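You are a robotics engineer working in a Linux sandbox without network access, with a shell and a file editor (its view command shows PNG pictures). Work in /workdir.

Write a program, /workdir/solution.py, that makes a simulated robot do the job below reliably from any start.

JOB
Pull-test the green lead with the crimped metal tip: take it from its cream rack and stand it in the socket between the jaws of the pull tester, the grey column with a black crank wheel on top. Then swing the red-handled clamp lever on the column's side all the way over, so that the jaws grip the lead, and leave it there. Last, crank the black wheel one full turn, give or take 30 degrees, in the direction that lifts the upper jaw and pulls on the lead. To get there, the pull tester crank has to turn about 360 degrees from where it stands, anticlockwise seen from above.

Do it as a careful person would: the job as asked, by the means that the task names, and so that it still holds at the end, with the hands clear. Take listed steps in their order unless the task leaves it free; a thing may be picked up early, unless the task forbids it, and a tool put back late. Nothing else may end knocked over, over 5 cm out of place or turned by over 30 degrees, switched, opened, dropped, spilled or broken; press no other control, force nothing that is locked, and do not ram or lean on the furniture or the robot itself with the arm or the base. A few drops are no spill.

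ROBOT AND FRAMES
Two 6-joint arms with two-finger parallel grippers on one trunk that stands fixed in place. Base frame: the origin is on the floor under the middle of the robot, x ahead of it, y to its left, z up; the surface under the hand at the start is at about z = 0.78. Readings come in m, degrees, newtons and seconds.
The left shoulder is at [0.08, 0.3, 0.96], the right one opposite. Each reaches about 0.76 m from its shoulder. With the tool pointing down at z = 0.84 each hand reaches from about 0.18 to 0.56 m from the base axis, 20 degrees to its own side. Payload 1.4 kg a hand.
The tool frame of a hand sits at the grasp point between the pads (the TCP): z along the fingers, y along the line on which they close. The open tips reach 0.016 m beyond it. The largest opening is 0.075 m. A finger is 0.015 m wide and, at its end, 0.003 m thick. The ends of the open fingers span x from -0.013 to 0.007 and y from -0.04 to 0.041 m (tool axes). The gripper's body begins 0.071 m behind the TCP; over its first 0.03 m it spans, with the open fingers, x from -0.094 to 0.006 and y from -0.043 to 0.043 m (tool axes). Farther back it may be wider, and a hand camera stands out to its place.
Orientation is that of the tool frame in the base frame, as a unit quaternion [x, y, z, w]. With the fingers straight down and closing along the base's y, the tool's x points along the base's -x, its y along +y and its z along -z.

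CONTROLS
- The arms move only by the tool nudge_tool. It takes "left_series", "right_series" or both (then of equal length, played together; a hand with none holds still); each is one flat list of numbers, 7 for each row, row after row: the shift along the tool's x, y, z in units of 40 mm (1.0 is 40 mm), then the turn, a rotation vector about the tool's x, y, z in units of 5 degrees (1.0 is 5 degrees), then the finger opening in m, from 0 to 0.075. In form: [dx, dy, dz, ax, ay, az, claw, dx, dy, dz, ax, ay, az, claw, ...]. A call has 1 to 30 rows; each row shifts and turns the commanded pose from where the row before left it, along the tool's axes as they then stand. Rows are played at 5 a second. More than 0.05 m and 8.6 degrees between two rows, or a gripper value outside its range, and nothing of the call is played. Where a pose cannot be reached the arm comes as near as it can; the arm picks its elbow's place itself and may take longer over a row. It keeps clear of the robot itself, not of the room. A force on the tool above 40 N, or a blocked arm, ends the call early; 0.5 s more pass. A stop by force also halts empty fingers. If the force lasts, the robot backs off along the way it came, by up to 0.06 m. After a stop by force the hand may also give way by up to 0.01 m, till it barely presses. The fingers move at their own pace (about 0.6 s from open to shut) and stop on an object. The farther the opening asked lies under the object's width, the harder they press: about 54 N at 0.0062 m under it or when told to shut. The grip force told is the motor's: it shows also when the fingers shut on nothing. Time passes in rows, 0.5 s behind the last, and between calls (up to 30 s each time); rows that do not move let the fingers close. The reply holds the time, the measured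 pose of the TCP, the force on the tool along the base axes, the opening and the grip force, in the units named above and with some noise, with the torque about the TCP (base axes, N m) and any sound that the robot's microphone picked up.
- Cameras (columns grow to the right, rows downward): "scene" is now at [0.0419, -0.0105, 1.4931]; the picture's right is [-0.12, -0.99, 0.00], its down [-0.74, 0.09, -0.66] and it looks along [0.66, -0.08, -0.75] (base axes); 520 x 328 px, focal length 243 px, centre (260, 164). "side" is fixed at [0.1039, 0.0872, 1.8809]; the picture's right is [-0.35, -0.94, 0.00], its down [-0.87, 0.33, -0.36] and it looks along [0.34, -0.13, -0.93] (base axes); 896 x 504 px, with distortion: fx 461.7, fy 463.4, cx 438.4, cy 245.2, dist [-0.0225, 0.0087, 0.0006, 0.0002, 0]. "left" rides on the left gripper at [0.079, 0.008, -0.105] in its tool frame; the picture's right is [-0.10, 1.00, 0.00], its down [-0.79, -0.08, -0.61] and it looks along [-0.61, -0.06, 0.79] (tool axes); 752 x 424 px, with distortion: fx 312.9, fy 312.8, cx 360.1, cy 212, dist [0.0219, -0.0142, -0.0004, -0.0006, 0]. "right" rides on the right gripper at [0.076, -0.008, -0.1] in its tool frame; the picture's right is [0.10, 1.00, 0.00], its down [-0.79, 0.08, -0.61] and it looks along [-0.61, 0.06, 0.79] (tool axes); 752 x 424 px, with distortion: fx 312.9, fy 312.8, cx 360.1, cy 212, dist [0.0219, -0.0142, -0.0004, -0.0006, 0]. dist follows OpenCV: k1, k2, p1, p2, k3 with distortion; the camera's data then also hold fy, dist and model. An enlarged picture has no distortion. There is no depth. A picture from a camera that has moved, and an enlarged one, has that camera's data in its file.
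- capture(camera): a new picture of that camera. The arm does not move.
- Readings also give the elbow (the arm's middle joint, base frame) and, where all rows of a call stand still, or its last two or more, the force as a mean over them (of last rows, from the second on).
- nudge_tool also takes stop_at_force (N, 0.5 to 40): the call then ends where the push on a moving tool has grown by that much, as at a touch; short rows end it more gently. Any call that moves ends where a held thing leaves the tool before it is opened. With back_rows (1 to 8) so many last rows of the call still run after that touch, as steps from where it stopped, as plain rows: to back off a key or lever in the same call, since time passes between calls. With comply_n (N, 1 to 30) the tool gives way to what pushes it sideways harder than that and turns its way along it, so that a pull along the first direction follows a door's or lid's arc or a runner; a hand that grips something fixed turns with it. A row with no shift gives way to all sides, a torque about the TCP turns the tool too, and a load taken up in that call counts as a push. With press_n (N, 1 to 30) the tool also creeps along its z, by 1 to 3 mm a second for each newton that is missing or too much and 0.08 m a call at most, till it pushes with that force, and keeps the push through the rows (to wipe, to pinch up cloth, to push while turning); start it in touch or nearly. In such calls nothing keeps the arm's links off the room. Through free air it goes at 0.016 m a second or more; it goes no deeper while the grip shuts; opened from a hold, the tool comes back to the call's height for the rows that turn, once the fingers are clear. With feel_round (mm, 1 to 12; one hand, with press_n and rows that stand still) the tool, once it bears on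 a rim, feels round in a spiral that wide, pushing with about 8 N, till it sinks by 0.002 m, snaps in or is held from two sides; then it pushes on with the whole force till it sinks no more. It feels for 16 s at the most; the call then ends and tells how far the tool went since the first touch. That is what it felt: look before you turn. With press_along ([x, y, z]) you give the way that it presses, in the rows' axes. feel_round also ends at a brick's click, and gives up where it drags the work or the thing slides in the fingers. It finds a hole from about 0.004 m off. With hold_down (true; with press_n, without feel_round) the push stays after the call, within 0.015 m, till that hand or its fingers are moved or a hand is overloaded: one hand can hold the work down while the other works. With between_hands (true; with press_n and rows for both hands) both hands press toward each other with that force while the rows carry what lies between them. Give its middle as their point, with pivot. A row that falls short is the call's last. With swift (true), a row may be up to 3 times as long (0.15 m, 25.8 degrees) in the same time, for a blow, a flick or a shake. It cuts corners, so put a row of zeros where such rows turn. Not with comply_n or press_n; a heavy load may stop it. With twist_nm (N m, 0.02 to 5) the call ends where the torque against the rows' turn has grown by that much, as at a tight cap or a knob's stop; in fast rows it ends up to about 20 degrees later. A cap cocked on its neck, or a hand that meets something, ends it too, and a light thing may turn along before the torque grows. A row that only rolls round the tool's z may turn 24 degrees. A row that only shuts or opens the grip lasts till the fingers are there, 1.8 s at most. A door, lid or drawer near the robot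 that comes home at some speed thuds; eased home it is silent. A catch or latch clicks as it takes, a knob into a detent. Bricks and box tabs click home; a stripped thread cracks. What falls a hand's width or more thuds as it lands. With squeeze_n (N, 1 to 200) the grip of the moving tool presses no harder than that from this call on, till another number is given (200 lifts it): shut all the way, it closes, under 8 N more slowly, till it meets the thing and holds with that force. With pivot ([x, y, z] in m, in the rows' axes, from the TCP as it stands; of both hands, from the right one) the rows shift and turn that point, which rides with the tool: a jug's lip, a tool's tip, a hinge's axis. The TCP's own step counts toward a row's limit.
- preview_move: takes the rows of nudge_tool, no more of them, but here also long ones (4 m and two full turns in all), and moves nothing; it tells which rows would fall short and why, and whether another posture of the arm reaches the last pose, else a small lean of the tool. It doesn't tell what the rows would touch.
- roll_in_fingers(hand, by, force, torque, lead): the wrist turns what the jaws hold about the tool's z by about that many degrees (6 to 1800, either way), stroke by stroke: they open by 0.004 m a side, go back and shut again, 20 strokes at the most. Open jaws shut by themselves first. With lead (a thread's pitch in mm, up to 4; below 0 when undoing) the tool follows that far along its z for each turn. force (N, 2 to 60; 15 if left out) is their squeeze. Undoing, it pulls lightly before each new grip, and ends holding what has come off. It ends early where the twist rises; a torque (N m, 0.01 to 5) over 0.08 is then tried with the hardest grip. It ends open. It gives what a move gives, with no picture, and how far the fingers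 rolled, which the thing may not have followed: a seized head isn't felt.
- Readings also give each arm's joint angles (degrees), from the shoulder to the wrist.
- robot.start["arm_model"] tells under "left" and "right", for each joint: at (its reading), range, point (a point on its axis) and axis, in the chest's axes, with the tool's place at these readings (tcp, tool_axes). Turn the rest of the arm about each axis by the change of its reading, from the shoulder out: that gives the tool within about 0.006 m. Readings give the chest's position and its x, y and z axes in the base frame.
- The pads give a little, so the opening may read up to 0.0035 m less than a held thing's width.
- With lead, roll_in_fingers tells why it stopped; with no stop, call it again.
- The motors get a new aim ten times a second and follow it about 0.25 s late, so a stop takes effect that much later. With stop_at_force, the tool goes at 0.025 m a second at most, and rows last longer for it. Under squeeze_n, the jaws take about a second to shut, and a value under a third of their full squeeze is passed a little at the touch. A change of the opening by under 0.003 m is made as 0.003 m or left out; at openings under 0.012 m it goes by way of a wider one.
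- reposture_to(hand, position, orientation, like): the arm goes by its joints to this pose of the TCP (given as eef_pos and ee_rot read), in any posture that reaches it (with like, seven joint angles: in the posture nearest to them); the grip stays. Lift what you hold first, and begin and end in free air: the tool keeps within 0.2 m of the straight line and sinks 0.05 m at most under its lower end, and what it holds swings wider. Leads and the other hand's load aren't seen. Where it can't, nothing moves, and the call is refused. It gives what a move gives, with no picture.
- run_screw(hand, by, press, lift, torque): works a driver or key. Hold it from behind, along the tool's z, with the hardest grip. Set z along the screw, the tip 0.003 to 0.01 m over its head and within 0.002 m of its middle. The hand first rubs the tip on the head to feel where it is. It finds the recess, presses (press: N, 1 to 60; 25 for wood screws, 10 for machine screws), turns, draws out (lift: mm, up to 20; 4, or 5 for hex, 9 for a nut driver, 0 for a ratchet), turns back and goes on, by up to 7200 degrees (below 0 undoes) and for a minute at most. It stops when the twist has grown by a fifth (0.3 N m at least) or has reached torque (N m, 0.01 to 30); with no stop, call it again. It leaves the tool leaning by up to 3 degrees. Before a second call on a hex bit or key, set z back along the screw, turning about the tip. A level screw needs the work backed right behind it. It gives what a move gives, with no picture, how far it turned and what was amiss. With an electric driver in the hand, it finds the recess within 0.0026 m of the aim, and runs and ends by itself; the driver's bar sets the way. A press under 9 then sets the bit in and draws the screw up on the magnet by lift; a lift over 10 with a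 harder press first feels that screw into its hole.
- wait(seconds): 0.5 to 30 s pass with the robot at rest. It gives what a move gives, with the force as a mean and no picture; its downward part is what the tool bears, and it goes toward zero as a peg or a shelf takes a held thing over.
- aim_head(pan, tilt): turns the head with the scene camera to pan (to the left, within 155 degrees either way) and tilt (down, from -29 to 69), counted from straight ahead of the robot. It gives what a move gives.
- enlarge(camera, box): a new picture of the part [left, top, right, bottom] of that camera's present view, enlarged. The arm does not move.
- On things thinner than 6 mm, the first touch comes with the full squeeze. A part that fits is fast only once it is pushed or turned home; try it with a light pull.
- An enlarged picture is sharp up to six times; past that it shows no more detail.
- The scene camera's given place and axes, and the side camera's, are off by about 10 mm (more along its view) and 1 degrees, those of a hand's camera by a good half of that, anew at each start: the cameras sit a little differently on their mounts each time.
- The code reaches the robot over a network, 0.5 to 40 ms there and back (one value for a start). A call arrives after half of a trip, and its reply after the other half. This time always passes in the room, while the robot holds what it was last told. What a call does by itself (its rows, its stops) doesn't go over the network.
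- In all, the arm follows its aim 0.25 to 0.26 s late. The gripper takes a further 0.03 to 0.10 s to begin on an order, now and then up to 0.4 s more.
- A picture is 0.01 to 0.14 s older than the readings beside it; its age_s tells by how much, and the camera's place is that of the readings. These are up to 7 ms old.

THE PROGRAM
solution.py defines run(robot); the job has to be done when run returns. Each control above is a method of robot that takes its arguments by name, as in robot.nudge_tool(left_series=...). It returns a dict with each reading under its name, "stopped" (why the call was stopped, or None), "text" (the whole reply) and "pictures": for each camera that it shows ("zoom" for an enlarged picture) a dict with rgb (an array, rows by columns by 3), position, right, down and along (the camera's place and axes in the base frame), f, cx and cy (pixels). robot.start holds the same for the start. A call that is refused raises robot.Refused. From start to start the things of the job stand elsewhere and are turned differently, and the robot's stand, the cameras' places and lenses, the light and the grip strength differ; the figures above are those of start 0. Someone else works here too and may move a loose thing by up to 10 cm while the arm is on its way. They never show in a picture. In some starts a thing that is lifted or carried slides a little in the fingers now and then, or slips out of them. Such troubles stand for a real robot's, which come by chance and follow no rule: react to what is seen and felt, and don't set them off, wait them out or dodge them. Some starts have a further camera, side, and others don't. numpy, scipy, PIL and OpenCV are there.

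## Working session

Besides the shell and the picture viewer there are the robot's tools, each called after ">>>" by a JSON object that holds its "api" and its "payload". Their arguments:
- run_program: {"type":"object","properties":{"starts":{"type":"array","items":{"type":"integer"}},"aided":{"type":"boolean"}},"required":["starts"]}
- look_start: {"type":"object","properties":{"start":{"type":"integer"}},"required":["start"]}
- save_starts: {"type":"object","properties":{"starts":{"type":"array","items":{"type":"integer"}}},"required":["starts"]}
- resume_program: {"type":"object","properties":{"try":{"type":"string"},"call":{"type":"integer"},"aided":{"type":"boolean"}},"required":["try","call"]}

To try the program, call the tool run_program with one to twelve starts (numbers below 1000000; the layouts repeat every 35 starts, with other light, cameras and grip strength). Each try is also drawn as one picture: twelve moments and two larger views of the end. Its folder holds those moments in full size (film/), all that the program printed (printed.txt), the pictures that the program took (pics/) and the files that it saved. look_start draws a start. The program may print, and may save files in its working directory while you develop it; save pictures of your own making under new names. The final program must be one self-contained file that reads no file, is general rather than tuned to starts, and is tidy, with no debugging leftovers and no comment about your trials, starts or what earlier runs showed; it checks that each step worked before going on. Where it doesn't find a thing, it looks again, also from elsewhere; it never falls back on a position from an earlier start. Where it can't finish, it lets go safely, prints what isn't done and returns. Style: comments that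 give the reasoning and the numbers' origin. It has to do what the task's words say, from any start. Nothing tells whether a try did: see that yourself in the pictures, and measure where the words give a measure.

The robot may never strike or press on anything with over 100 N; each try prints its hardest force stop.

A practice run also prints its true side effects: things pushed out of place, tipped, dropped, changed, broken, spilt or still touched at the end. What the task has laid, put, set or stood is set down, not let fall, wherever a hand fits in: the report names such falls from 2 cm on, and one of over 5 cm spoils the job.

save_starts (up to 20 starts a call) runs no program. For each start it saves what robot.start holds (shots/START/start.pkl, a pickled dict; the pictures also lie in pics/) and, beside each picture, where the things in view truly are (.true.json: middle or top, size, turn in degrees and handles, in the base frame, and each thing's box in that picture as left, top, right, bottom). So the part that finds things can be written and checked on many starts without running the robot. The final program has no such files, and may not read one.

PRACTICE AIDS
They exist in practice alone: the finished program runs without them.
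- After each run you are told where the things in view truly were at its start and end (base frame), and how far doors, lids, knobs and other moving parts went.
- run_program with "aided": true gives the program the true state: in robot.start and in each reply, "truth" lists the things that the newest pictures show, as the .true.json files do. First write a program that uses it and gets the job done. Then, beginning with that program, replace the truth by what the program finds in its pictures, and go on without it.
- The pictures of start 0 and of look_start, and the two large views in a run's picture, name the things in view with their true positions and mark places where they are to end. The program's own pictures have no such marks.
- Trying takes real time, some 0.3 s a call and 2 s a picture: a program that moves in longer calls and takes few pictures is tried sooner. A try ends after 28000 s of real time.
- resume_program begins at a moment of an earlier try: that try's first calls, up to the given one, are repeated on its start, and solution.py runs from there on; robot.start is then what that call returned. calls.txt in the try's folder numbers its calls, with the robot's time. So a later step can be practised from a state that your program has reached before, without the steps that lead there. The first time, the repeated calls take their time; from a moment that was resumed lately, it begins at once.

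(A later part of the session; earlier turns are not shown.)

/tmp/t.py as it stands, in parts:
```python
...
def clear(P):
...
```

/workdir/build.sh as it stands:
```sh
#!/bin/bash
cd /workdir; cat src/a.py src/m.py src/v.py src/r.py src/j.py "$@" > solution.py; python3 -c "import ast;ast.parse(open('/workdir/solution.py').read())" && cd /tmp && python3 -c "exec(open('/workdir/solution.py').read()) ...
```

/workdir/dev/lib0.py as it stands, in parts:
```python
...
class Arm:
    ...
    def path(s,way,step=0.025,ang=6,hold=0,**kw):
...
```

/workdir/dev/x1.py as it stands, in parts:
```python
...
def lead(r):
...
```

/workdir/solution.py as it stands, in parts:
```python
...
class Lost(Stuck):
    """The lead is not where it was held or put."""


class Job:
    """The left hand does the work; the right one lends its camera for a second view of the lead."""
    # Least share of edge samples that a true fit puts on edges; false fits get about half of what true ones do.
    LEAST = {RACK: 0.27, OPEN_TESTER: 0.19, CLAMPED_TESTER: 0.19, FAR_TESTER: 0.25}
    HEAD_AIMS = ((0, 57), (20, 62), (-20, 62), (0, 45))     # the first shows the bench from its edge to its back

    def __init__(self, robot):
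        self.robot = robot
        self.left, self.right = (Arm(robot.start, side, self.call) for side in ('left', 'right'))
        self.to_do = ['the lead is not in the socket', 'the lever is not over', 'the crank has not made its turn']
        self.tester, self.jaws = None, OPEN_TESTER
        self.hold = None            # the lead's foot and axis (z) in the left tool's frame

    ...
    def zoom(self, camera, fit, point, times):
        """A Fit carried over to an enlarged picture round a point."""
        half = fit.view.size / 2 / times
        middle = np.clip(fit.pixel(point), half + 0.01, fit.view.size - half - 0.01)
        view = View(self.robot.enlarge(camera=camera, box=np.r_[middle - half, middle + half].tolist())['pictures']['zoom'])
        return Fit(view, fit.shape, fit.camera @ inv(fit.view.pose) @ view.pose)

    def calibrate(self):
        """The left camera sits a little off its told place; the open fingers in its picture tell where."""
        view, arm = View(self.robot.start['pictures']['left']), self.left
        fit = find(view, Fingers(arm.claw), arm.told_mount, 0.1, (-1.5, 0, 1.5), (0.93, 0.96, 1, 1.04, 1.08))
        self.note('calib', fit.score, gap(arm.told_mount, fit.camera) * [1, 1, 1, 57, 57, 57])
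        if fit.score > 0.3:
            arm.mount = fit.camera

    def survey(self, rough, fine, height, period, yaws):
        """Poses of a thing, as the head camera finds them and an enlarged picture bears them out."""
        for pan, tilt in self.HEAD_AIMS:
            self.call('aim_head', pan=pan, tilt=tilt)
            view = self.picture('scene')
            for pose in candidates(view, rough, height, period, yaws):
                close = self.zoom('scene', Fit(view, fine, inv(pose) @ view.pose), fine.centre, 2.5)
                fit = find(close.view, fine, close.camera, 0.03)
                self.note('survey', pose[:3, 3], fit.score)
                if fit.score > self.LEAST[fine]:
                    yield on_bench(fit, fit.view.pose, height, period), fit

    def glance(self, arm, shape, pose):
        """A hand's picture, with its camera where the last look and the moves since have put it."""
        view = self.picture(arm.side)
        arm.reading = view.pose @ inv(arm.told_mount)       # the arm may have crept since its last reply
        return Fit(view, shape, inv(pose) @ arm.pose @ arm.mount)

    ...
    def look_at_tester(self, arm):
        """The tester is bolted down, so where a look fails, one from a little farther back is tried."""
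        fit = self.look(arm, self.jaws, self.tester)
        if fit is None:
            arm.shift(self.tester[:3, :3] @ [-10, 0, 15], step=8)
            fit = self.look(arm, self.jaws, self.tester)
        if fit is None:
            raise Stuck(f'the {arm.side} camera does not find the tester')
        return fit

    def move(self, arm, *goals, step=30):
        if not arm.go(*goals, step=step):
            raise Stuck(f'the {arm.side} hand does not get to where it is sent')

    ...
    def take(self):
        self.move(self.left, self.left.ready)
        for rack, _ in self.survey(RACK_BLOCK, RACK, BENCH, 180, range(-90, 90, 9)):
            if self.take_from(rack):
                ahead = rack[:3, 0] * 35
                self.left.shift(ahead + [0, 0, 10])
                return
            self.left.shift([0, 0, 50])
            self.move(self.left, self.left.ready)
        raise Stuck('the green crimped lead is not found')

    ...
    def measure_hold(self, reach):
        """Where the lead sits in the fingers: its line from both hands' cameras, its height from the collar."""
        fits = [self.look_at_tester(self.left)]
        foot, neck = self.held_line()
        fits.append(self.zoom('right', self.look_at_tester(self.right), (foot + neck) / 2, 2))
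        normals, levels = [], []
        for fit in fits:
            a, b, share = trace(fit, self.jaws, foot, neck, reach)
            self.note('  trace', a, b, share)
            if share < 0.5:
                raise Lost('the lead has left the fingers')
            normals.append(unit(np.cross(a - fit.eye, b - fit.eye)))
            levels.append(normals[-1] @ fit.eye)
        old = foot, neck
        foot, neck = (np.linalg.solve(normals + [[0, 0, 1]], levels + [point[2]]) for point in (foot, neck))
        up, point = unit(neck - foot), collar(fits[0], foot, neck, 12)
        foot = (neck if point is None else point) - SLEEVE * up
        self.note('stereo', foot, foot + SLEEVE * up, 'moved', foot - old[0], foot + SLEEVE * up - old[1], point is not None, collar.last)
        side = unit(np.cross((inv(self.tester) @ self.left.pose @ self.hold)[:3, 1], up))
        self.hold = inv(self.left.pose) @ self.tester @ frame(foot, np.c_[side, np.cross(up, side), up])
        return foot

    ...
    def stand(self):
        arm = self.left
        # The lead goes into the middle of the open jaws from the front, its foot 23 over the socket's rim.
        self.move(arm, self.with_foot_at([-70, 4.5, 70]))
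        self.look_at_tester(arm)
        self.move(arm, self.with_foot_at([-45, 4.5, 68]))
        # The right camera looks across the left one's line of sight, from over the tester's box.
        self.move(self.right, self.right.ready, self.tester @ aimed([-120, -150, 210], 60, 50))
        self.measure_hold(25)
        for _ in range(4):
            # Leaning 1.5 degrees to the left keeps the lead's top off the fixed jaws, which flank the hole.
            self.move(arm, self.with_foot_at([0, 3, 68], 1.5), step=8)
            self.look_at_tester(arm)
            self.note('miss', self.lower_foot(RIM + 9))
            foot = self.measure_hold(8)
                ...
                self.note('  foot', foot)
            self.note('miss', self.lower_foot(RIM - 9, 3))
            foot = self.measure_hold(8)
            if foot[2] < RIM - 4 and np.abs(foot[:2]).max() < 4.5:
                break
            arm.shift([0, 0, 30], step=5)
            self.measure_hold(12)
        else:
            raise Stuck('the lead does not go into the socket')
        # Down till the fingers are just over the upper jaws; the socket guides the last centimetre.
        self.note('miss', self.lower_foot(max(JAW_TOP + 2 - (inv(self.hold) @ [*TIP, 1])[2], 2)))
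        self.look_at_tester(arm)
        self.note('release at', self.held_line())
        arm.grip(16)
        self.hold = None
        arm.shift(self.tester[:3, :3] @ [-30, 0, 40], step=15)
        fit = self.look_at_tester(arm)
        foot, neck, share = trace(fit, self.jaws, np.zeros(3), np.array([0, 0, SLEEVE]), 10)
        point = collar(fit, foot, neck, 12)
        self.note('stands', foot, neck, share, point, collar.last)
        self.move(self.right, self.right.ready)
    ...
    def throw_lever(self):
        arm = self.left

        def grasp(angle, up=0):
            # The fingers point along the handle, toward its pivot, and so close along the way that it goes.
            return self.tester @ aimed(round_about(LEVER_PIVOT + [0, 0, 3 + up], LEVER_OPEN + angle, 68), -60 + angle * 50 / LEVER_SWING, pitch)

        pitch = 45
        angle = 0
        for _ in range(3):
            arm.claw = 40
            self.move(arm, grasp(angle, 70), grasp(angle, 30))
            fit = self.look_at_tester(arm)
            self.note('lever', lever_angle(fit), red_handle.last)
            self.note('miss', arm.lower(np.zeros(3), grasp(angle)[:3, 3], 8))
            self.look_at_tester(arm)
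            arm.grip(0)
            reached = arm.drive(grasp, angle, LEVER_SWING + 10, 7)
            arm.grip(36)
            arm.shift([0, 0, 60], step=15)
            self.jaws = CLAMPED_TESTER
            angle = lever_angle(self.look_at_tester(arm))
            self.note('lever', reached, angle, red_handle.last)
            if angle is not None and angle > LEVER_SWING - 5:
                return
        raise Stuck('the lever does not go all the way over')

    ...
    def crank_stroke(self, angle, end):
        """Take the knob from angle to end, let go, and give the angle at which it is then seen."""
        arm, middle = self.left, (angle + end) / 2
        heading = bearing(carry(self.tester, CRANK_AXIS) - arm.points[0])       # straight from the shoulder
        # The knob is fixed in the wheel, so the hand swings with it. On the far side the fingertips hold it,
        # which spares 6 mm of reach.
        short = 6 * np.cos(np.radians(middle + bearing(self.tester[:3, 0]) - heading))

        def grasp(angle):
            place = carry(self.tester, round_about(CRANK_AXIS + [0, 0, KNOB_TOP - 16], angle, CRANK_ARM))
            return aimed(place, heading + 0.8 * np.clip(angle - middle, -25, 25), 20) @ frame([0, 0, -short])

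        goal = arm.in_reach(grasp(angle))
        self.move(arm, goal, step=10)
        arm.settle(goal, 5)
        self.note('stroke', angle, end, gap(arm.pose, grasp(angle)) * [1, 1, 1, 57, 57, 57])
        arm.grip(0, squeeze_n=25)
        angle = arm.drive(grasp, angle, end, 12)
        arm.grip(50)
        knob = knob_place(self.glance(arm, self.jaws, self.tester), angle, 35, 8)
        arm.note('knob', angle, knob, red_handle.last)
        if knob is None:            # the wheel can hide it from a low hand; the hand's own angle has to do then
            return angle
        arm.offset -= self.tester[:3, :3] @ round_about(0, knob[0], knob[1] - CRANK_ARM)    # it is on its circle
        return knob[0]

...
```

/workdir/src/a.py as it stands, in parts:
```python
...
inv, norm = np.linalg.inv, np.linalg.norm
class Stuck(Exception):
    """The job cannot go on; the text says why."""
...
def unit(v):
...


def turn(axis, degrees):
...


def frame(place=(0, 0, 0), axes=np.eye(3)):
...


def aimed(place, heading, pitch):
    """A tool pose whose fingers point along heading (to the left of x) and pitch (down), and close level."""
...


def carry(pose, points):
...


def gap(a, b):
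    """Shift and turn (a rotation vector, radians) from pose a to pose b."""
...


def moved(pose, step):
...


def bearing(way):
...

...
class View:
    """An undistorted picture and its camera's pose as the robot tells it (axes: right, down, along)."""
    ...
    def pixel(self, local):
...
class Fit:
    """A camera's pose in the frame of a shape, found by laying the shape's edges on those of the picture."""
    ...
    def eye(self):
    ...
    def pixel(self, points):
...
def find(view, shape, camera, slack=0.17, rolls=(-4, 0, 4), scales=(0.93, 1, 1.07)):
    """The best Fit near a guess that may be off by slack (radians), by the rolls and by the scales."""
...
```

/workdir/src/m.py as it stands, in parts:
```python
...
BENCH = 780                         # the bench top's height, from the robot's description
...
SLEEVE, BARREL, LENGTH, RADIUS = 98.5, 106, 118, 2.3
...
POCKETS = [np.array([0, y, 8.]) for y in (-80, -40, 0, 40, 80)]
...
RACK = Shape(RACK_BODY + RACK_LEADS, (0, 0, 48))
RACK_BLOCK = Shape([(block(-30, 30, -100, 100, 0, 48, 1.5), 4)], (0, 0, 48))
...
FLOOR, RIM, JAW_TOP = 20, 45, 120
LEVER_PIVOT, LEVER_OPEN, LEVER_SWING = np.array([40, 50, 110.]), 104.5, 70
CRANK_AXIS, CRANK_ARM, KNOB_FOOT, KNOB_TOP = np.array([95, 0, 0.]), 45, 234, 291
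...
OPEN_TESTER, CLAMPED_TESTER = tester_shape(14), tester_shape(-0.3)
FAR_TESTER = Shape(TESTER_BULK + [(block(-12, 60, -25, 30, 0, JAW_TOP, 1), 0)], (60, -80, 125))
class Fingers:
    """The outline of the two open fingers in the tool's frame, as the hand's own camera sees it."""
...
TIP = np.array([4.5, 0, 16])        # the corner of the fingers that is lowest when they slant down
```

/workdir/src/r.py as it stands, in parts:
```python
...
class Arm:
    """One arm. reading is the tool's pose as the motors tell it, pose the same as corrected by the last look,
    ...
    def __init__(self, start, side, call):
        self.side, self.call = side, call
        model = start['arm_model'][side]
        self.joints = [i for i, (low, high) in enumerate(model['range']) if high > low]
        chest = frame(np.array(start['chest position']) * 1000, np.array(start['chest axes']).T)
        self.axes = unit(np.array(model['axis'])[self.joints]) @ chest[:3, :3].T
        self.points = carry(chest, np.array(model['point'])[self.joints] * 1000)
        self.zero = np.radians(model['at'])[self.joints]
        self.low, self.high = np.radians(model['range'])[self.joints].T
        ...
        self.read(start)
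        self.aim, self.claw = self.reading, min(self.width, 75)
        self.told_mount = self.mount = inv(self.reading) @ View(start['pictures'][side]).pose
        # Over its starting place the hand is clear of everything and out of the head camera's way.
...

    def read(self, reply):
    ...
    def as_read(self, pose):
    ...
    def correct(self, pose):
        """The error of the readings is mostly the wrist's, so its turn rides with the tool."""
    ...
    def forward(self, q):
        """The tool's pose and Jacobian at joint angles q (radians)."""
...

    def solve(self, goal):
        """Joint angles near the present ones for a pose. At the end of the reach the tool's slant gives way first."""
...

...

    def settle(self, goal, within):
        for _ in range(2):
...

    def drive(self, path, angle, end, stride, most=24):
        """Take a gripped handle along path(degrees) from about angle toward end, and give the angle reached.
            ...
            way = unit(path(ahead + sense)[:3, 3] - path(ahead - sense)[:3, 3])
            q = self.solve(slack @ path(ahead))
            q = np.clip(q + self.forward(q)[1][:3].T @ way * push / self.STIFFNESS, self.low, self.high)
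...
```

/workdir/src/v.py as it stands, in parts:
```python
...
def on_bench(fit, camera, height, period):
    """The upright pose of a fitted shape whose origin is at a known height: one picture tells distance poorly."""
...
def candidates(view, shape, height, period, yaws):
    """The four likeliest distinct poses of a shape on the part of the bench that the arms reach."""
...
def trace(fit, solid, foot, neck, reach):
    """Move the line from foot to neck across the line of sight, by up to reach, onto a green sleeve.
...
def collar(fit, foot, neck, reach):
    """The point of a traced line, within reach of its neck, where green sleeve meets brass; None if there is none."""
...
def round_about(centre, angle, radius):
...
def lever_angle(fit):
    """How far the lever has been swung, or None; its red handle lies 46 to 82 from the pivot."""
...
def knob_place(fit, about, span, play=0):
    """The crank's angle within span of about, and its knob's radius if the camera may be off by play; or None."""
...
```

View /workdir/runs/017_start24/pics/031_scene.png

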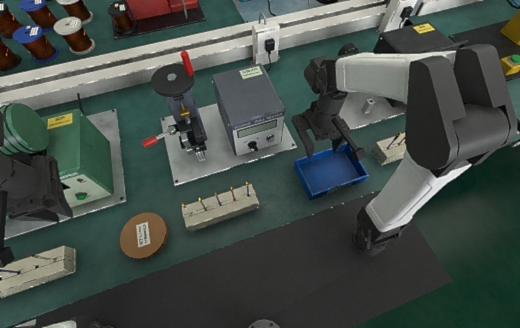

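View /workdir/runs/017_start24/pics/029_zoom.png

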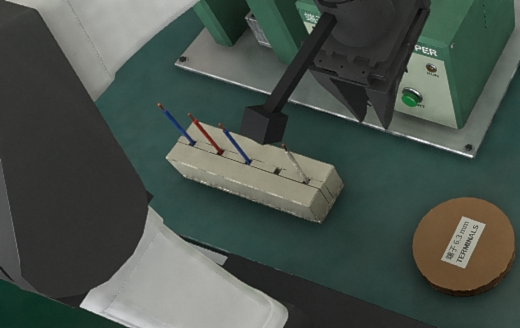

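```bash
cd /workdir; mkdir -p old/c3; cp src/*.py old/c3/
python3 - <<'E'
s=open('src/r.py').read()
a=s.index('    def solve(self, goal):'); b=s.index('    def settle(')
s=s[:a]+'''    def solve(self, aim, q):
        """Joint angles near q for a pose as read. At the end of the reach the tool's slant gives way first."""
        weight = np.repeat([1, 15], 3)
        return least_squares(lambda q: gap(aim, self.forward(q)[0]) * weight, np.clip(q, self.low, self.high),
                             lambda q: self.forward(q)[1] * weight[:, None], (self.low, self.high), max_nfev=60).x

    def in_reach(self, goal):
        """The goal, or the pose nearest to it that the arm can take."""
        return frame(self.offset) @ self.forward(self.solve(self.as_read(goal), self.q))[0] @ self.twist

    def play(self, aims, step=30, rest=2, **options):
        """Command the aims in turn, in rows of step mm and 6 degrees at most; False if the robot stopped short.

        Each row is kept within reach, since a stretched arm reads its own friction as a blow and stops.
        """
        rows, q = [], self.q
        for aim in aims:
            start, way = self.aim, gap(self.aim, aim)
            count = int(max(norm(way[:3]) / step, np.degrees(norm(way[3:])) / 6)) + 1
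            for i in range(count):
                q = self.solve(moved(start, way * (i + 1) / count), q)
                last, self.aim = self.aim, self.forward(q)[0]
                row = gap(np.eye(4), inv(last) @ self.aim)
                parts = int(max(norm(row[:3]) / 45, np.degrees(norm(row[3:])) / 8)) + 1     # the robot's limits
                rows += [[*row[:3] / parts / 40, *np.degrees(row[3:]) / parts / 5, self.claw / 1000]] * parts
        rows += [[0] * 6 + [self.claw / 1000]] * rest
        for i in range(0, len(rows), 30):
            series = {self.side + '_series': np.ravel(rows[i:i + 30]).tolist()}
            if self.call('nudge_tool', **series, **options)['stopped']:
                self.aim = self.reading         # a stop makes the measured pose the commanded one
                return False
        return True

    def go(self, *goals, step=30):
        """Through free air. Friction leaves the tool up to 10 mm and 2 degrees off; more is made up for once."""
        for _ in range(2):
            if not self.play([self.as_read(goal) for goal in goals], step):
                return False
            if norm(gap(self.pose, goals[-1])[:3]) < 15 and np.degrees(norm(gap(self.reading, self.aim)[3:])) < 3:
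                return True
            self.aim, goals = self.reading, goals[-1:]
        return False

    def shift(self, way, step=30, rest=2):
        return self.play([frame(way) @ self.aim], step, rest)

    def grip(self, opening, **options):
        self.claw = opening
        self.play([], rest=4, **options)

    def lower(self, point, goal, stride=4, patience=14):
        """Bring a point of the tool's frame down to a goal, and give what is left of the way.

        A steady descent keeps the joints' friction on one side, so the tool can be steered to a millimetre, which
        a move sideways alone cannot. It ends when the command has gone patience mm on and the point has not.
        """
        miss = goal - carry(self.pose, point)
        idle, best = 0, miss[2]
        while miss[2] < -1 and idle < patience:
            down = np.clip(-0.6 * miss[2], 1.5, stride)
            if not self.shift([*0.6 * np.clip(miss[:2], -stride, stride), -down], step=2, rest=1):
                break
            miss = goal - carry(self.pose, point)
            idle, best = (0, miss[2]) if miss[2] > best + 1 else (idle + down, best)
            self.note('   lower', miss, idle)
        return miss

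'''+s[b:]
s=s.replace("q = self.solve(slack @ path(ahead))","q = self.solve(self.as_read(slack @ path(ahead)), self.q)")
open('src/r.py','w').write(s)
E
cat > src/j.py <<'E'


# ---------------------------------------------------------------- the job

class Lost(Stuck):
    """The lead is not where it was held or put."""


class Job:
    """The left hand does the work; the right one lends its camera for a second view of the lead."""
    # Least share of edge samples that a true fit puts on edges; false fits get about half of what true ones do.
    LEAST = {RACK: 0.27, OPEN_TESTER: 0.19, CLAMPED_TESTER: 0.19, FAR_TESTER: 0.25}
    HEAD_AIMS = ((0, 57), (20, 62), (-20, 62), (0, 45))     # the first shows the bench from its edge to its back

    def __init__(self, robot):
        self.robot = robot
        self.left, self.right = (Arm(robot.start, side, self.call) for side in ('left', 'right'))
        self.tester, self.jaws = None, OPEN_TESTER
        self.hold = None            # the lead's foot and axis (z) in the left tool's frame, while it is held
        self.home = None            # the rack and the pocket that it came from

    def call(self, control, **arguments):
        reply = getattr(self.robot, control)(**arguments)
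        self.left.read(reply)
        self.right.read(reply)
        return reply

    def move(self, arm, *goals, step=30):
        if not arm.go(*goals, step=step):
            raise Stuck(f'the {arm.side} hand does not get to where it is sent')

    def park(self):
        """Both hands to their ready places: up and back first, since all that stands tall is ahead of them."""
        for arm in (self.right, self.left):
            if norm(gap(arm.pose, arm.ready)[:3]) > 30:
                back = arm.pose.copy()
                back[0, 3] -= np.clip(back[0, 3] - arm.ready[0, 3], 0, 90)
                back[2, 3] = max(back[2, 3], arm.ready[2, 3])
                arm.go(back, arm.ready)

    def note(self, *a):
        pass

    # ---- looking

    def picture(self, camera):
        return View(self.robot.capture(camera=camera)['pictures'][camera])

    def zoom(self, camera, fit, point, times):
        """A Fit carried over to an enlarged picture round a point."""
        half = fit.view.size / 2 / times
        middle = np.clip(fit.pixel(point), half + 0.01, fit.view.size - half - 0.01)
        reply = self.robot.enlarge(camera=camera, box=np.r_[middle - half, middle + half].tolist())
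        view = View(reply['pictures']['zoom'])
        return Fit(view, fit.shape, fit.camera @ inv(fit.view.pose) @ view.pose)

    def calibrate(self):
        """The left camera sits a little off its told place; the open fingers in its picture tell where."""
        view, arm = View(self.robot.start['pictures']['left']), self.left
        fit = find(view, Fingers(arm.claw), arm.told_mount, 0.1, (-1.5, 0, 1.5), (0.93, 0.96, 1, 1.04, 1.08))
        self.note('calib', fit.score, gap(arm.told_mount, fit.camera) * [1, 1, 1, 57, 57, 57])
        if fit.score > 0.3:
            arm.mount = fit.camera

    def survey(self, rough, fine, height, period, yaws):
        """Poses of a thing, as the head camera finds them and an enlarged picture bears them out."""
        for pan, tilt in self.HEAD_AIMS:
            self.call('aim_head', pan=pan, tilt=tilt)
            view = self.picture('scene')
            for pose in candidates(view, rough, height, period, yaws):
                close = self.zoom('scene', Fit(view, fine, inv(pose) @ view.pose), fine.centre, 2.5)
                fit = find(close.view, fine, close.camera, 0.03)
                self.note('survey', pose[:3, 3], fit.score)
                if fit.score > self.LEAST[fine]:
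                    yield on_bench(fit, fit.view.pose, height, period), fit

    def survey_tester(self, about=0):
        """The tester's pose and its crank's and lever's angles, as the head camera sees them."""
        for pose, fit in self.survey(FAR_TESTER, FAR_TESTER, BENCH + FLOOR, 360, range(-40, 41, 8)):
            knob = knob_place(fit, about, 180)
            self.note('head: crank', knob, 'lever', lever_angle(fit))
            if knob is not None:
                return pose, knob[0], lever_angle(fit)
        raise Stuck('the head camera does not find the pull tester and its crank')

    def glance(self, arm, shape, pose):
        """A hand's picture, with its camera where the last look and the moves since have put it."""
        view = self.picture(arm.side)
        arm.reading = view.pose @ inv(arm.told_mount)       # the arm may have crept since its last reply
        return Fit(view, shape, inv(pose) @ arm.pose @ arm.mount)

    def look(self, arm, shape, pose):
        """Find a thing in a hand's picture and correct that hand's pose by it; None if it isn't seen there.

        Head camera and arm together are off by 45 mm and 12 degrees at most. Beyond that the thing has been moved.
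        """
        for search in ((0.17, (-4, 0, 4), (0.93, 1, 1.07)), (0.35, (-9, -3, 3, 9), (0.8, 0.9, 1, 1.1, 1.2))):
            guess = self.glance(arm, shape, pose)
            fit = find(guess.view, shape, guess.camera, *search)
            seen = pose @ fit.camera @ inv(arm.mount)
            error = gap(arm.reading, seen)
            self.note('look', arm.side, fit.score, gap(arm.pose, seen) * [1, 1, 1, 57, 57, 57], norm(error[:3]), np.degrees(norm(error[3:])))
            if fit.score > self.LEAST[shape] and norm(error[:3]) < 45 and np.degrees(norm(error[3:])) < 12:
                arm.correct(seen)
                return fit
        return None

    def look_at_tester(self, arm):
        """The tester is bolted down, so where a look fails, one from a little farther back is tried."""
        fit = self.look(arm, self.jaws, self.tester)
        if fit is None:
            arm.shift(self.tester[:3, :3] @ [-10, 0, 15], step=8)
            fit = self.look(arm, self.jaws, self.tester)
        if fit is None:
            raise Stuck(f'the {arm.side} camera does not find the tester')
        return fit

    def find_tester(self):
        self.calibrate()
        self.tester, self.crank_start, _ = self.survey_tester()
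        # One slant serves rack and socket. The hand's camera hangs under the fingers and clears the rack's other
        # leads down to 38 degrees; beyond 48 the gripper's body leans too near the crank wheel.
        for self.pitch, self.heading in ((48, 0), (46, 0), (44, -5), (42, -10), (40, -15), (38, -25)):
            goal = self.tester @ aimed([5, 0, 200], self.heading, self.pitch)
            if np.degrees(norm(gap(goal, self.left.in_reach(goal))[3:])) < 0.5:
                break
        self.note('pitch', self.pitch, self.heading)

    # ---- taking the lead

    def green_top(self, rack, pockets):
        """Look at the rack; gives the pocket of the green crimped lead and the top of its blade, or None."""
        fit = self.look(self.left, RACK, rack)
        for pocket in pockets if fit else []:
            foot, neck, share = trace(fit, RACK_BLOCK, pocket, pocket + [0, 0, SLEEVE], 9)
            point = collar(fit, foot, neck, 12) if share > 0.5 else None
            self.note('green', pocket[1], share, point)
            if point is not None:
                # The collar's height is known, so its line of sight tells how the lead leans in depth, too.
                ray = point - fit.eye
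                neck = fit.eye + ray * (pocket[2] + SLEEVE - fit.eye[2]) / ray[2]
                if norm((neck - pocket)[:2]) < 9:       # a pocket lets it lean no more; a bare lead's sleeve is longer
                    return pocket, pocket + unit(neck - pocket) * LENGTH
        return None

    def take_from(self, rack):
        """Pinch the green lead's blade and lift it clear; False if it isn't in a rack at this place."""
        arm = self.left
        heading = np.clip(bearing(rack[:3, 0]), -30, 30)

        def over(point, height, pitch=self.pitch):
            return aimed(carry(rack, point) + [0, 0, height], heading, pitch) @ frame(-TIP)

        arm.claw = 24               # 11 mm of room a side, and short of the neighbours 40 mm away
        found = arm.go(over([-30, 0, 126], 45, 70)) and self.green_top(rack, POCKETS)       # steep, to see it all
        for _ in range(3):
            found = found and arm.go(over(found[1], 30), over(found[1], 16), step=15) and self.green_top(rack, found[:1])
            if not found:
                return False
            # The blade is 12 long. Its flats keep the lead from rocking, and a short hold lets it go deep in the socket.
            pocket, top = found
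            arm.lower(TIP, carry(rack, top - [0, 0, 9]))
            if not self.look(arm, RACK, rack):
                return False
            miss = carry(inv(rack) @ arm.pose, TIP) - (top - [0, 0, 9])
            self.note('tip', miss)
            if (np.abs(miss) < [4, 5, 3]).all():
                arm.grip(0)
                self.look(arm, RACK, rack)
                self.note('width', arm.width)
                self.hold, self.home = inv(arm.pose) @ frame(carry(rack, pocket), turn('z', heading)), (rack, pocket)
                arm.shift([0, 0, 70], step=10)
                arm.shift(rack[:3, 0] * 35 + [0, 0, 10])        # out of the row, before any move along it
                return True
        return False

    def take(self):
        self.move(self.left, self.left.ready)
        for _ in range(2):
            for rack, _ in self.survey(RACK_BLOCK, RACK, BENCH, 180, range(-90, 90, 9)):
                if self.take_from(rack):
                    return
                self.left.shift([0, 0, 50])
                self.park()
        raise Stuck('the green crimped lead is not found')

    def put_back(self):
        """Return a lead that is still held to its pocket."""
        arm, (rack, pocket) = self.left, self.home

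        def at(place):
            return rack @ frame(pocket + place) @ inv(self.hold)

        arm.shift([0, 0, max(at([0, 0, 80])[2, 3] - arm.pose[2, 3], 0)], step=8)
        arm.shift(self.tester[:3, 0] * -35, step=8)
        arm.go(at([35, 0, 80]), at([0, 0, 80]), step=15)
        for _ in range(4):
            self.look(arm, RACK, rack)
            arm.go(at([0, 0, 64]), step=8)
            if arm.lower(self.hold[:3, 3], carry(rack, pocket + [0, 0, 4]), 3)[2] > -25:    # the pocket is 40 deep
                break
        arm.grip(24)
        arm.shift([0, 0, 50])
        self.hold = None

    # ---- standing it in the socket

    def held_line(self):
        return carry(inv(self.tester) @ self.left.pose @ self.hold, [[0, 0, 0], [0, 0, SLEEVE]])

    def measure_hold(self, reach):
        """Where the lead sits in the fingers: its line from both hands' cameras, its height from the collar."""
        fits = [self.look_at_tester(self.left)]
        foot, neck = self.held_line()
        fits.append(self.zoom('right', self.look_at_tester(self.right), (foot + neck) / 2, 2))
        normals, levels = [], []
        for fit in fits:
            a, b, share = trace(fit, self.jaws, foot, neck, reach)
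            self.note('  trace', a, b, share)
            if share < 0.5:
                raise Lost('the lead has left the fingers')
            normals.append(unit(np.cross(a - fit.eye, b - fit.eye)))
            levels.append(normals[-1] @ fit.eye)
        foot, neck = (np.linalg.solve(normals + [[0, 0, 1]], levels + [point[2]]) for point in (foot, neck))
        up, point = unit(neck - foot), collar(fits[0], foot, neck, 12)
        foot = (neck if point is None else point) - SLEEVE * up
        self.note('stereo', foot, foot + SLEEVE * up, 'moved', foot - self.held_line()[0], foot + SLEEVE * up - self.held_line()[1], point is not None)
        side = unit(np.cross((inv(self.tester) @ self.left.pose @ self.hold)[:3, 1], up))
        self.hold = inv(self.left.pose) @ self.tester @ frame(foot, np.c_[side, np.cross(up, side), up])
        return foot

    def with_foot_at(self, place, lean=0):
        return self.tester @ frame(place, turn('x', -lean) @ turn('z', self.heading)) @ inv(self.hold)

    def lower_foot(self, place, *how):
        return self.left.lower(self.hold[:3, 3], carry(self.tester, place), *how)

    def standing(self, fit):
        """Whether the picture shows the green lead upright between the jaws, as high as the socket's floor puts it."""
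        foot, neck, share = trace(fit, self.jaws, np.zeros(3), np.array([0, 0, SLEEVE]), 10)
        point = collar(fit, foot, neck, 25) if share > 0.5 else None
        self.note('stands', foot, neck, share, point)
        return point is not None and abs(point[2] - SLEEVE) < 8

    def stand(self):
        arm = self.left
        # The lead goes into the middle of the open jaws from the front, its foot 23 over the socket's rim.
        self.move(arm, self.with_foot_at([-70, 4.5, 70]))
        self.look_at_tester(arm)
        self.move(arm, self.with_foot_at([-45, 4.5, 68]))
        # The right camera looks across the left one's line of sight, from over the tester's box.
        self.move(self.right, self.right.ready, self.tester @ aimed([-120, -150, 210], 60, 50))
        self.measure_hold(25)
        # At each step down the wrist sets off before the elbow and swings the foot forward, so the aim is short of
        # the hole's middle. If the foot lands on the rim, it is lifted and the aim varied.
        for x, y in 2 * [(-1.5, 0), (-2.5, 0), (-1.5, -1), (-1, 0.5)]:
            # Leaning 1.5 degrees to the left keeps the lead's top off the fixed jaws, which flank the hole.
            self.move(arm, self.with_foot_at([x, 2, 72], 1.5), step=8)
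            self.look_at_tester(arm)
            self.lower_foot([x, y, RIM + 10])
            self.measure_hold(8)
            self.lower_foot([x, y, RIM - 9], 2.5, 7)
            foot = self.measure_hold(8)
            if foot[2] < RIM - 4 and np.abs(foot[:2]).max() < 4.5:
                break
            self.note('MISSED')
        else:
            raise Stuck('the lead does not go into the socket')
        # Down till the fingers are just over the upper jaws; the socket guides the last centimetre.
        self.lower_foot([-1, 0, max(JAW_TOP + 2 - carry(inv(self.hold), TIP)[2], 2)])
        self.note('release at', self.held_line())
        arm.grip(16)
        self.hold = None
        arm.shift(self.tester[:3, :3] @ [-30, 0, 40], step=15)
        if not self.standing(self.look_at_tester(arm)):
            raise Lost('the lead does not stand in the socket')
        self.move(self.right, self.right.ready)

    def load(self):
        self.find_tester()
        self.take()
        self.stand()

    # ---- the lever

    def throw_lever(self):
        arm, angle = self.left, 0

        def grasp(angle, up=0):
            # The fingers point about along the handle, toward its pivot, and so close along the way that it goes.
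            place = round_about(LEVER_PIVOT + [0, 0, 3 + up], LEVER_OPEN + angle, 68)
            return self.tester @ aimed(place, -60 + 50 * angle / LEVER_SWING, 45)

        for _ in range(3):
            arm.claw = 40
            self.move(arm, grasp(angle, 70), grasp(angle, 30))
            self.look_at_tester(arm)
            arm.lower(np.zeros(3), grasp(angle)[:3, 3], 8)
            self.look_at_tester(arm)
            arm.grip(0)
            reached = arm.drive(grasp, angle, LEVER_SWING + 10, 7)      # aimed past its stop, to be sure to get there
            arm.grip(36)
            arm.shift([0, 0, 60], step=15)
            self.jaws = CLAMPED_TESTER if reached > LEVER_SWING / 2 else OPEN_TESTER
            fit = self.look_at_tester(arm)
            seen = lever_angle(fit)
            self.note('lever', reached, seen)
            self.note('  clamped', self.standing(fit))
            angle = reached if seen is None else seen
            if angle > LEVER_SWING - 5:
                return
        raise Stuck('the lever does not go all the way over')

    # ---- the crank

    def stroke(self, angle, end, approach):
        """Take the knob from angle to end, let go, and give the angle at which it is then seen."""
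        arm, middle = self.left, (angle + end) / 2
        heading = bearing(carry(self.tester, CRANK_AXIS) - arm.points[0])       # straight from the shoulder
        # The knob is fixed in the wheel, so the hand swings with it. On the far side the fingertips hold it,
        # which spares 6 mm of reach.
        short = 6 * np.cos(np.radians(middle + bearing(self.tester[:3, 0]) - heading))

        def grasp(angle):
            place = carry(self.tester, round_about(CRANK_AXIS + [0, 0, KNOB_TOP - 16], angle, CRANK_ARM))
            return aimed(place, heading + 0.8 * np.clip(angle - middle, -25, 25), 20) @ frame([0, 0, -short])

        goal = arm.in_reach(grasp(angle))
        self.move(arm, *[goal @ frame([0, 0, -35])] * approach, goal, step=10)
        arm.settle(goal, 5)
        self.note('stroke', angle, end, gap(arm.pose, grasp(angle)) * [1, 1, 1, 57, 57, 57])
        arm.grip(0, squeeze_n=25)
        angle = arm.drive(grasp, angle, end, 12)
        arm.grip(50)
        knob = knob_place(self.glance(arm, self.jaws, self.tester), angle, 35, 8)
        arm.note('knob', angle, knob)
        if knob is None:            # the wheel can hide it from a low hand; the hand's own angle has to do then
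            return angle
        arm.offset -= self.tester[:3, :3] @ round_about(0, knob[0], knob[1] - CRANK_ARM)    # it is on its circle
        return knob[0]

    def crank(self):
        """Strokes of some 45 degrees, as far as the wrist can swing; the head camera has the last word."""
        arm, angle, end = self.left, self.crank_start, self.crank_start + 360
        for _ in range(5):
            arm.claw = 50
            self.move(arm, self.tester @ aimed([-40, 30, 250], -25, 30), self.tester @ aimed([5, -5, 285], -30, 25))
            self.look_at_tester(arm)
            for count in range(12):
                before, rest = angle, end - angle
                # A stroke falls some 4 degrees short of its aim, as the fingers and the arm give.
                angle = self.stroke(angle, angle + 4 * np.sign(rest) + rest / np.ceil(abs(rest) / 46), count == 0)
                if (end - angle) * np.sign(rest) < 8 or abs(angle - before) < 10:
                    break
            arm.shift(arm.pose[:3, 2] * -40, step=15)
            self.park()
            _, angle, lever = self.survey_tester(angle)
            if lever is not None and lever < LEVER_SWING - 8:
                raise Stuck('the lever has not stayed over')
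            if abs(end - angle) < 15:       # half of what the job allows
                return
        raise Stuck(f'the crank has turned by {angle - self.crank_start:.0f} degrees')

    def withdraw(self):
        """After a failure: leave nothing in the hands, and get them clear."""
        if self.hold is not None:
            self.put_back()
        self.left.grip(max(self.left.claw, 24))
        self.park()


def run(robot):
    job = Job(robot)
    steps = [(job.load, 'the lead is not in the socket'), (job.throw_lever, 'the lever is not over'),
             (job.crank, 'the crank has not made its one turn')]
    try:
        while steps:
            steps[0][0]()
            steps.pop(0)
        print('Done: the lead is clamped in the tester, and the crank has made one turn.')
    except (Stuck, robot.Refused) as trouble:
        print(f'Not done ({trouble}):', '; '.join(missing for _, missing in steps))
        try:
            job.withdraw()
        except robot.Refused as refusal:
            print('The hands could not be withdrawn:', refusal)
E
sed -i '/collar.last/d;/red_handle.last/d' src/v.py; echo >> src/v.py; tail -c 200 src/v.py; ./build.sh dev/dbg.py
```

```text
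1.)))
    feet = round_about(CRANK_AXIS, angles, radii)
    best = red_handle(fit, feet + [0, 0, KNOB_FOOT], feet + [0, 0, KNOB_TOP])
    return None if best is None else (angles[best], radii[best])
```

>>> {"api": "run_program", "payload": {"starts": [19,24,41,78], "aided": true}}

```text
start 19: the program ran to its end; ended at 181 s after 127 calls; force stops 0; side effects: none; picture: runs/020_start19/film.png
truly, at the start (base frame, m): crimped lead middle [0.43, -0.005, 0.847], turned -180.0 degrees; pull tester lead socket top [0.61, 0.02, 0.8], turned -90.0 degrees; pull tester clamp lever middle [0.641, 0.106, 0.91], turned to 0.0 degrees (shut 0.0, open 70.0); pull tester crank middle [0.705, 0.015, 1.032], turned to -0.0 degrees (shut 0.0, open 360.0); parts bin middle [0.43, -0.33, 0.802], turned -90.0 degrees; bare lead middle [0.43, 0.42, 0.847], turned 0.0 degrees; terminal reel middle [0.43, 0.22, 0.791], turned -1.0 degrees; crimped lead middle [0.43, -0.125, 0.847], turned 180.0 degrees; crimping machine start button middle [0.571, 0.349, 0.843], slid to -0.0 (shut 0.0, open 0.004); bare lead middle [0.43, 0.5, 0.847], turned 0.0 degrees; crimping machine power switch middle [0.568, 0.407, 0.84], turned to -0.0 degrees (shut 0.0, open 90.0); pull tester zero button middle [0.571, -0.195, 0.843], slid to -0.0 (shut 0.0, open 0.004); lead rack middle [0.43, 0.5, 0.804], turned -90.0 degrees; crimped lead middle [0.43, -0.085, 0.847], turned 180.0 degrees; sleeved lead middle [0.43, -0.52, 0.847], turned 0.0 degrees; pull tester power switch middle [0.568, -0.137, 0.84], turned to -0.0 degrees (shut 0.0, open 90.0)
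truly, at the end (base frame, m): crimped lead middle [0.611, 0.018, 0.859], turned 180.0 degrees; pull tester lead socket top [0.61, 0.02, 0.8], turned -90.0 degrees; pull tester clamp lever middle [0.613, 0.074, 0.91], turned to 70.0 degrees (shut 0.0, open 70.0); pull tester crank middle [0.708, 0.016, 1.032], turned to 37.8 degrees (shut 0.0, open 360.0); parts bin middle [0.43, -0.33, 0.802], turned -90.0 degrees; bare lead middle [0.43, 0.42, 0.847], turned 0.0 degrees; terminal reel middle [0.43, 0.22, 0.791], turned -1.0 degrees; crimped lead middle [0.43, -0.125, 0.847], turned -180.0 degrees; crimping machine start button middle [0.571, 0.349, 0.843], slid to -0.0 (shut 0.0, open 0.004); pull tester zero button middle [0.571, -0.195, 0.843], slid to -0.0 (shut 0.0, open 0.004); sleeved lead middle [0.43, -0.52, 0.847], turned 0.0 degrees; crimping machine power switch middle [0.568, 0.407, 0.84], turned to -0.0 degrees (shut 0.0, open 90.0); crimped lead middle [0.43, -0.085, 0.847], turned -180.0 degrees; bare lead middle [0.43, 0.5, 0.847], turned 0.0 degrees; pull tester power switch middle [0.568, -0.137, 0.84], turned to -0.0 degrees (shut 0.0, open 90.0); crimped lead middle [0.43, 0.035, 0.847], turned -180.0 degrees
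truly, parts that move: pull tester clamp lever turns from 0 (shut) to 70 (open) degrees: 0 at the start, 0 to 70 on the way, 70 at the end; pull tester crank turns from 0 (shut) to 360 (open) degrees: -0 at the start, -0 to 37.9 on the way, 37.8 at the end; crimping machine start button slides from 0 (shut) to 4 (open) mm: -0 at the start, -0 to -0 on the way, -0 at the end; crimping machine power switch turns from 0 (shut) to 90 (open) degrees: -0 at the start, -0 to -0 on the way, -0 at the end; pull tester zero button slides from 0 (shut) to 4 (open) mm: -0 at the start, -0 to -0 on the way, -0 at the end; pull tester power switch turns from 0 (shut) to 90 (open) degrees: -0 at the start, -0 to -0 on the way, -0 at the end; pull tester upper jaw slides from 0 (shut) to 18 (open) mm: 0 at the start, 0 to 14.4 on the way, 14.4 at the end; pull tester lower jaw slides from 0 (shut) to 18 (open) mm: 0 at the start, 0 to 14.2 on the way, 14.2 at the end
Not done (the left hand does not get to where it is sent): the crank has not made its one turn

start 24: the program ran to its end; ended at 356 s after 248 calls; force stops 0; side effects: none; picture: runs/020_start24/film.png
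truly, at the start (base frame, m): crimped lead middle [0.28, 0.045, 0.847], turned -180.0 degrees; pull tester lead socket top [0.46, 0.02, 0.8], turned -90.0 degrees; pull tester clamp lever middle [0.491, 0.106, 0.91], turned to 0.0 degrees (shut 0.0, open 70.0); pull tester crank middle [0.555, 0.015, 1.032], turned to -0.0 degrees (shut 0.0, open 360.0); parts bin middle [0.28, -0.33, 0.802], turned -90.0 degrees; terminal reel middle [0.28, 0.22, 0.791], turned -1.0 degrees; bare lead middle [0.28, 0.42, 0.847], turned 0.0 degrees; crimping machine start button middle [0.421, 0.349, 0.843], slid to -0.0 (shut 0.0, open 0.004); pull tester zero button middle [0.421, -0.195, 0.843], slid to -0.0 (shut 0.0, open 0.004); pull tester power switch middle [0.418, -0.137, 0.84], turned to -0.0 degrees (shut 0.0, open 90.0); bare lead middle [0.28, 0.5, 0.847], turned 0.0 degrees; lead rack middle [0.28, 0.5, 0.804], turned -90.0 degrees; crimped lead middle [0.28, 0.085, 0.847], turned 180.0 degrees; sleeved lead middle [0.28, -0.52, 0.847], turned 0.0 degrees; crimped lead middle [0.28, -0.075, 0.847], turned 180.0 degrees; sleeved lead middle [0.28, -0.56, 0.847], turned 0.0 degrees
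truly, at the end (base frame, m): crimped lead middle [0.462, 0.018, 0.863], turned -180.0 degrees; pull tester lead socket top [0.46, 0.02, 0.8], turned -90.0 degrees; pull tester clamp lever middle [0.463, 0.074, 0.91], turned to 70.0 degrees (shut 0.0, open 70.0); pull tester crank middle [0.554, 0.015, 1.032], turned to 346.0 degrees (shut 0.0, open 360.0); crimping machine start button middle [0.421, 0.349, 0.843], slid to -0.0 (shut 0.0, open 0.004); pull tester zero button middle [0.421, -0.195, 0.843], slid to -0.0 (shut 0.0, open 0.004); bare lead middle [0.28, 0.42, 0.847], turned 0.0 degrees; parts bin middle [0.28, -0.33, 0.802], turned -90.0 degrees; crimping machine power switch middle [0.418, 0.407, 0.84], turned to -0.0 degrees (shut 0.0, open 90.0); pull tester power switch middle [0.418, -0.137, 0.84], turned to -0.0 degrees (shut 0.0, open 90.0); terminal reel middle [0.28, 0.22, 0.791], turned -1.0 degrees; bare lead middle [0.28, 0.5, 0.847], turned 0.0 degrees; crimped lead middle [0.28, -0.075, 0.847], turned -180.0 degrees; crimped lead middle [0.28, 0.085, 0.847], turned -180.0 degrees; lead rack middle [0.28, 0.5, 0.804], turned -90.0 degrees; sleeved lead middle [0.28, -0.52, 0.847], turned 0.0 degrees
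truly, parts that move: pull tester clamp lever turns from 0 (shut) to 70 (open) degrees: 0 at the start, 0 to 70 on the way, 70 at the end; pull tester crank turns from 0 (shut) to 360 (open) degrees: -0 at the start, -0 to 346 on the way, 346 at the end; crimping machine start button slides from 0 (shut) to 4 (open) mm: -0 at the start, -0 to -0 on the way, -0 at the end; pull tester zero button slides from 0 (shut) to 4 (open) mm: -0 at the start, -0 to -0 on the way, -0 at the end; pull tester power switch turns from 0 (shut) to 90 (open) degrees: -0 at the start, -0 to -0 on the way, -0 at the end; crimping machine power switch turns from 0 (shut) to 90 (open) degrees: -0 at the start, -0 to -0 on the way, -0 at the end; pull tester upper jaw slides from 0 (shut) to 18 (open) mm: 0 at the start, 0 to 14.4 on the way, 14.4 at the end; pull tester lower jaw slides from 0 (shut) to 18 (open) mm: 0 at the start, 0 to 14.2 on the way, 14.2 at the end
Done: the lead is clamped in the tester, and the crank has made one turn.

start 41: the simulator could not run this start; take another

start 78: the program ran to its end; ended at 330 s after 227 calls; force stops 0; side effects: none; picture: runs/020_start78/film.png
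truly, at the start (base frame, m): crimped lead middle [0.38, 0.078, 0.847], turned -180.0 degrees; pull tester lead socket top [0.56, 0.07, 0.8], turned -90.0 degrees; pull tester clamp lever middle [0.591, 0.156, 0.91], turned to 0.0 degrees (shut 0.0, open 70.0); pull tester crank middle [0.655, 0.065, 1.032], turned to -0.0 degrees (shut 0.0, open 360.0); parts bin middle [0.38, -0.28, 0.802], turned -90.0 degrees; terminal reel middle [0.38, 0.27, 0.791], turned -1.0 degrees; sleeved lead middle [0.38, -0.47, 0.847], turned 0.0 degrees; bare lead middle [0.38, 0.47, 0.847], turned 0.0 degrees; crimped lead middle [0.38, 0.118, 0.847], turned 180.0 degrees; crimping machine power switch middle [0.518, 0.457, 0.84], turned to -0.0 degrees (shut 0.0, open 90.0); pull tester zero button middle [0.521, -0.145, 0.843], slid to -0.0 (shut 0.0, open 0.004); sleeved lead middle [0.38, -0.51, 0.847], turned 0.0 degrees; pull tester power switch middle [0.518, -0.087, 0.84], turned to -0.0 degrees (shut 0.0, open 90.0); bare lead middle [0.38, 0.55, 0.847], turned 0.0 degrees; lead rack middle [0.38, -0.55, 0.804], turned -90.0 degrees; pull tester upper jaw middle [0.561, 0.092, 0.907], slid to 0.0 (shut 0.0, open 0.018)
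truly, at the end (base frame, m): crimped lead middle [0.562, 0.068, 0.863], turned -180.0 degrees; pull tester lead socket top [0.56, 0.07, 0.8], turned -90.0 degrees; pull tester clamp lever middle [0.563, 0.124, 0.91], turned to 70.0 degrees (shut 0.0, open 70.0); pull tester crank middle [0.655, 0.065, 1.032], turned to 365.2 degrees (shut 0.0, open 360.0); crimping machine start button middle [0.521, 0.399, 0.843], slid to -0.0 (shut 0.0, open 0.004); parts bin middle [0.38, -0.28, 0.802], turned -90.0 degrees; terminal reel middle [0.38, 0.27, 0.791], turned -1.0 degrees; pull tester zero button middle [0.521, -0.145, 0.843], slid to -0.0 (shut 0.0, open 0.004); crimping machine power switch middle [0.518, 0.457, 0.84], turned to -0.0 degrees (shut 0.0, open 90.0); sleeved lead middle [0.38, -0.47, 0.847], turned 0.0 degrees; bare lead middle [0.38, 0.47, 0.847], turned 0.0 degrees; crimped lead middle [0.38, 0.118, 0.847], turned -180.0 degrees; pull tester upper jaw middle [0.561, 0.078, 0.916], slid to 0.0144 (shut 0.0, open 0.018); sleeved lead middle [0.38, -0.51, 0.847], turned 0.0 degrees; pull tester power switch middle [0.518, -0.087, 0.84], turned to -0.0 degrees (shut 0.0, open 90.0); pull tester lower jaw middle [0.561, 0.078, 0.859], slid to 0.0142 (shut 0.0, open 0.018)
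truly, parts that move: pull tester clamp lever turns from 0 (shut) to 70 (open) degrees: 0 at the start, 0 to 70 on the way, 70 at the end; pull tester crank turns from 0 (shut) to 360 (open) degrees: -0 at the start, -0 to 365.3 on the way, 365.2 at the end; crimping machine power switch turns from 0 (shut) to 90 (open) degrees: -0 at the start, -0 to -0 on the way, -0 at the end; pull tester zero button slides from 0 (shut) to 4 (open) mm: -0 at the start, -0 to -0 on the way, -0 at the end; pull tester power switch turns from 0 (shut) to 90 (open) degrees: -0 at the start, -0 to -0 on the way, -0 at the end; pull tester upper jaw slides from 0 (shut) to 18 (open) mm: 0 at the start, 0 to 14.4 on the way, 14.4 at the end; crimping machine start button slides from 0 (shut) to 4 (open) mm: -0 at the start, -0 to -0 on the way, -0 at the end; pull tester lower jaw slides from 0 (shut) to 18 (open) mm: 0 at the start, 0 to 14.2 on the way, 14.2 at the end
Done: the lead is clamped in the tester, and the crank has made one turn.
```

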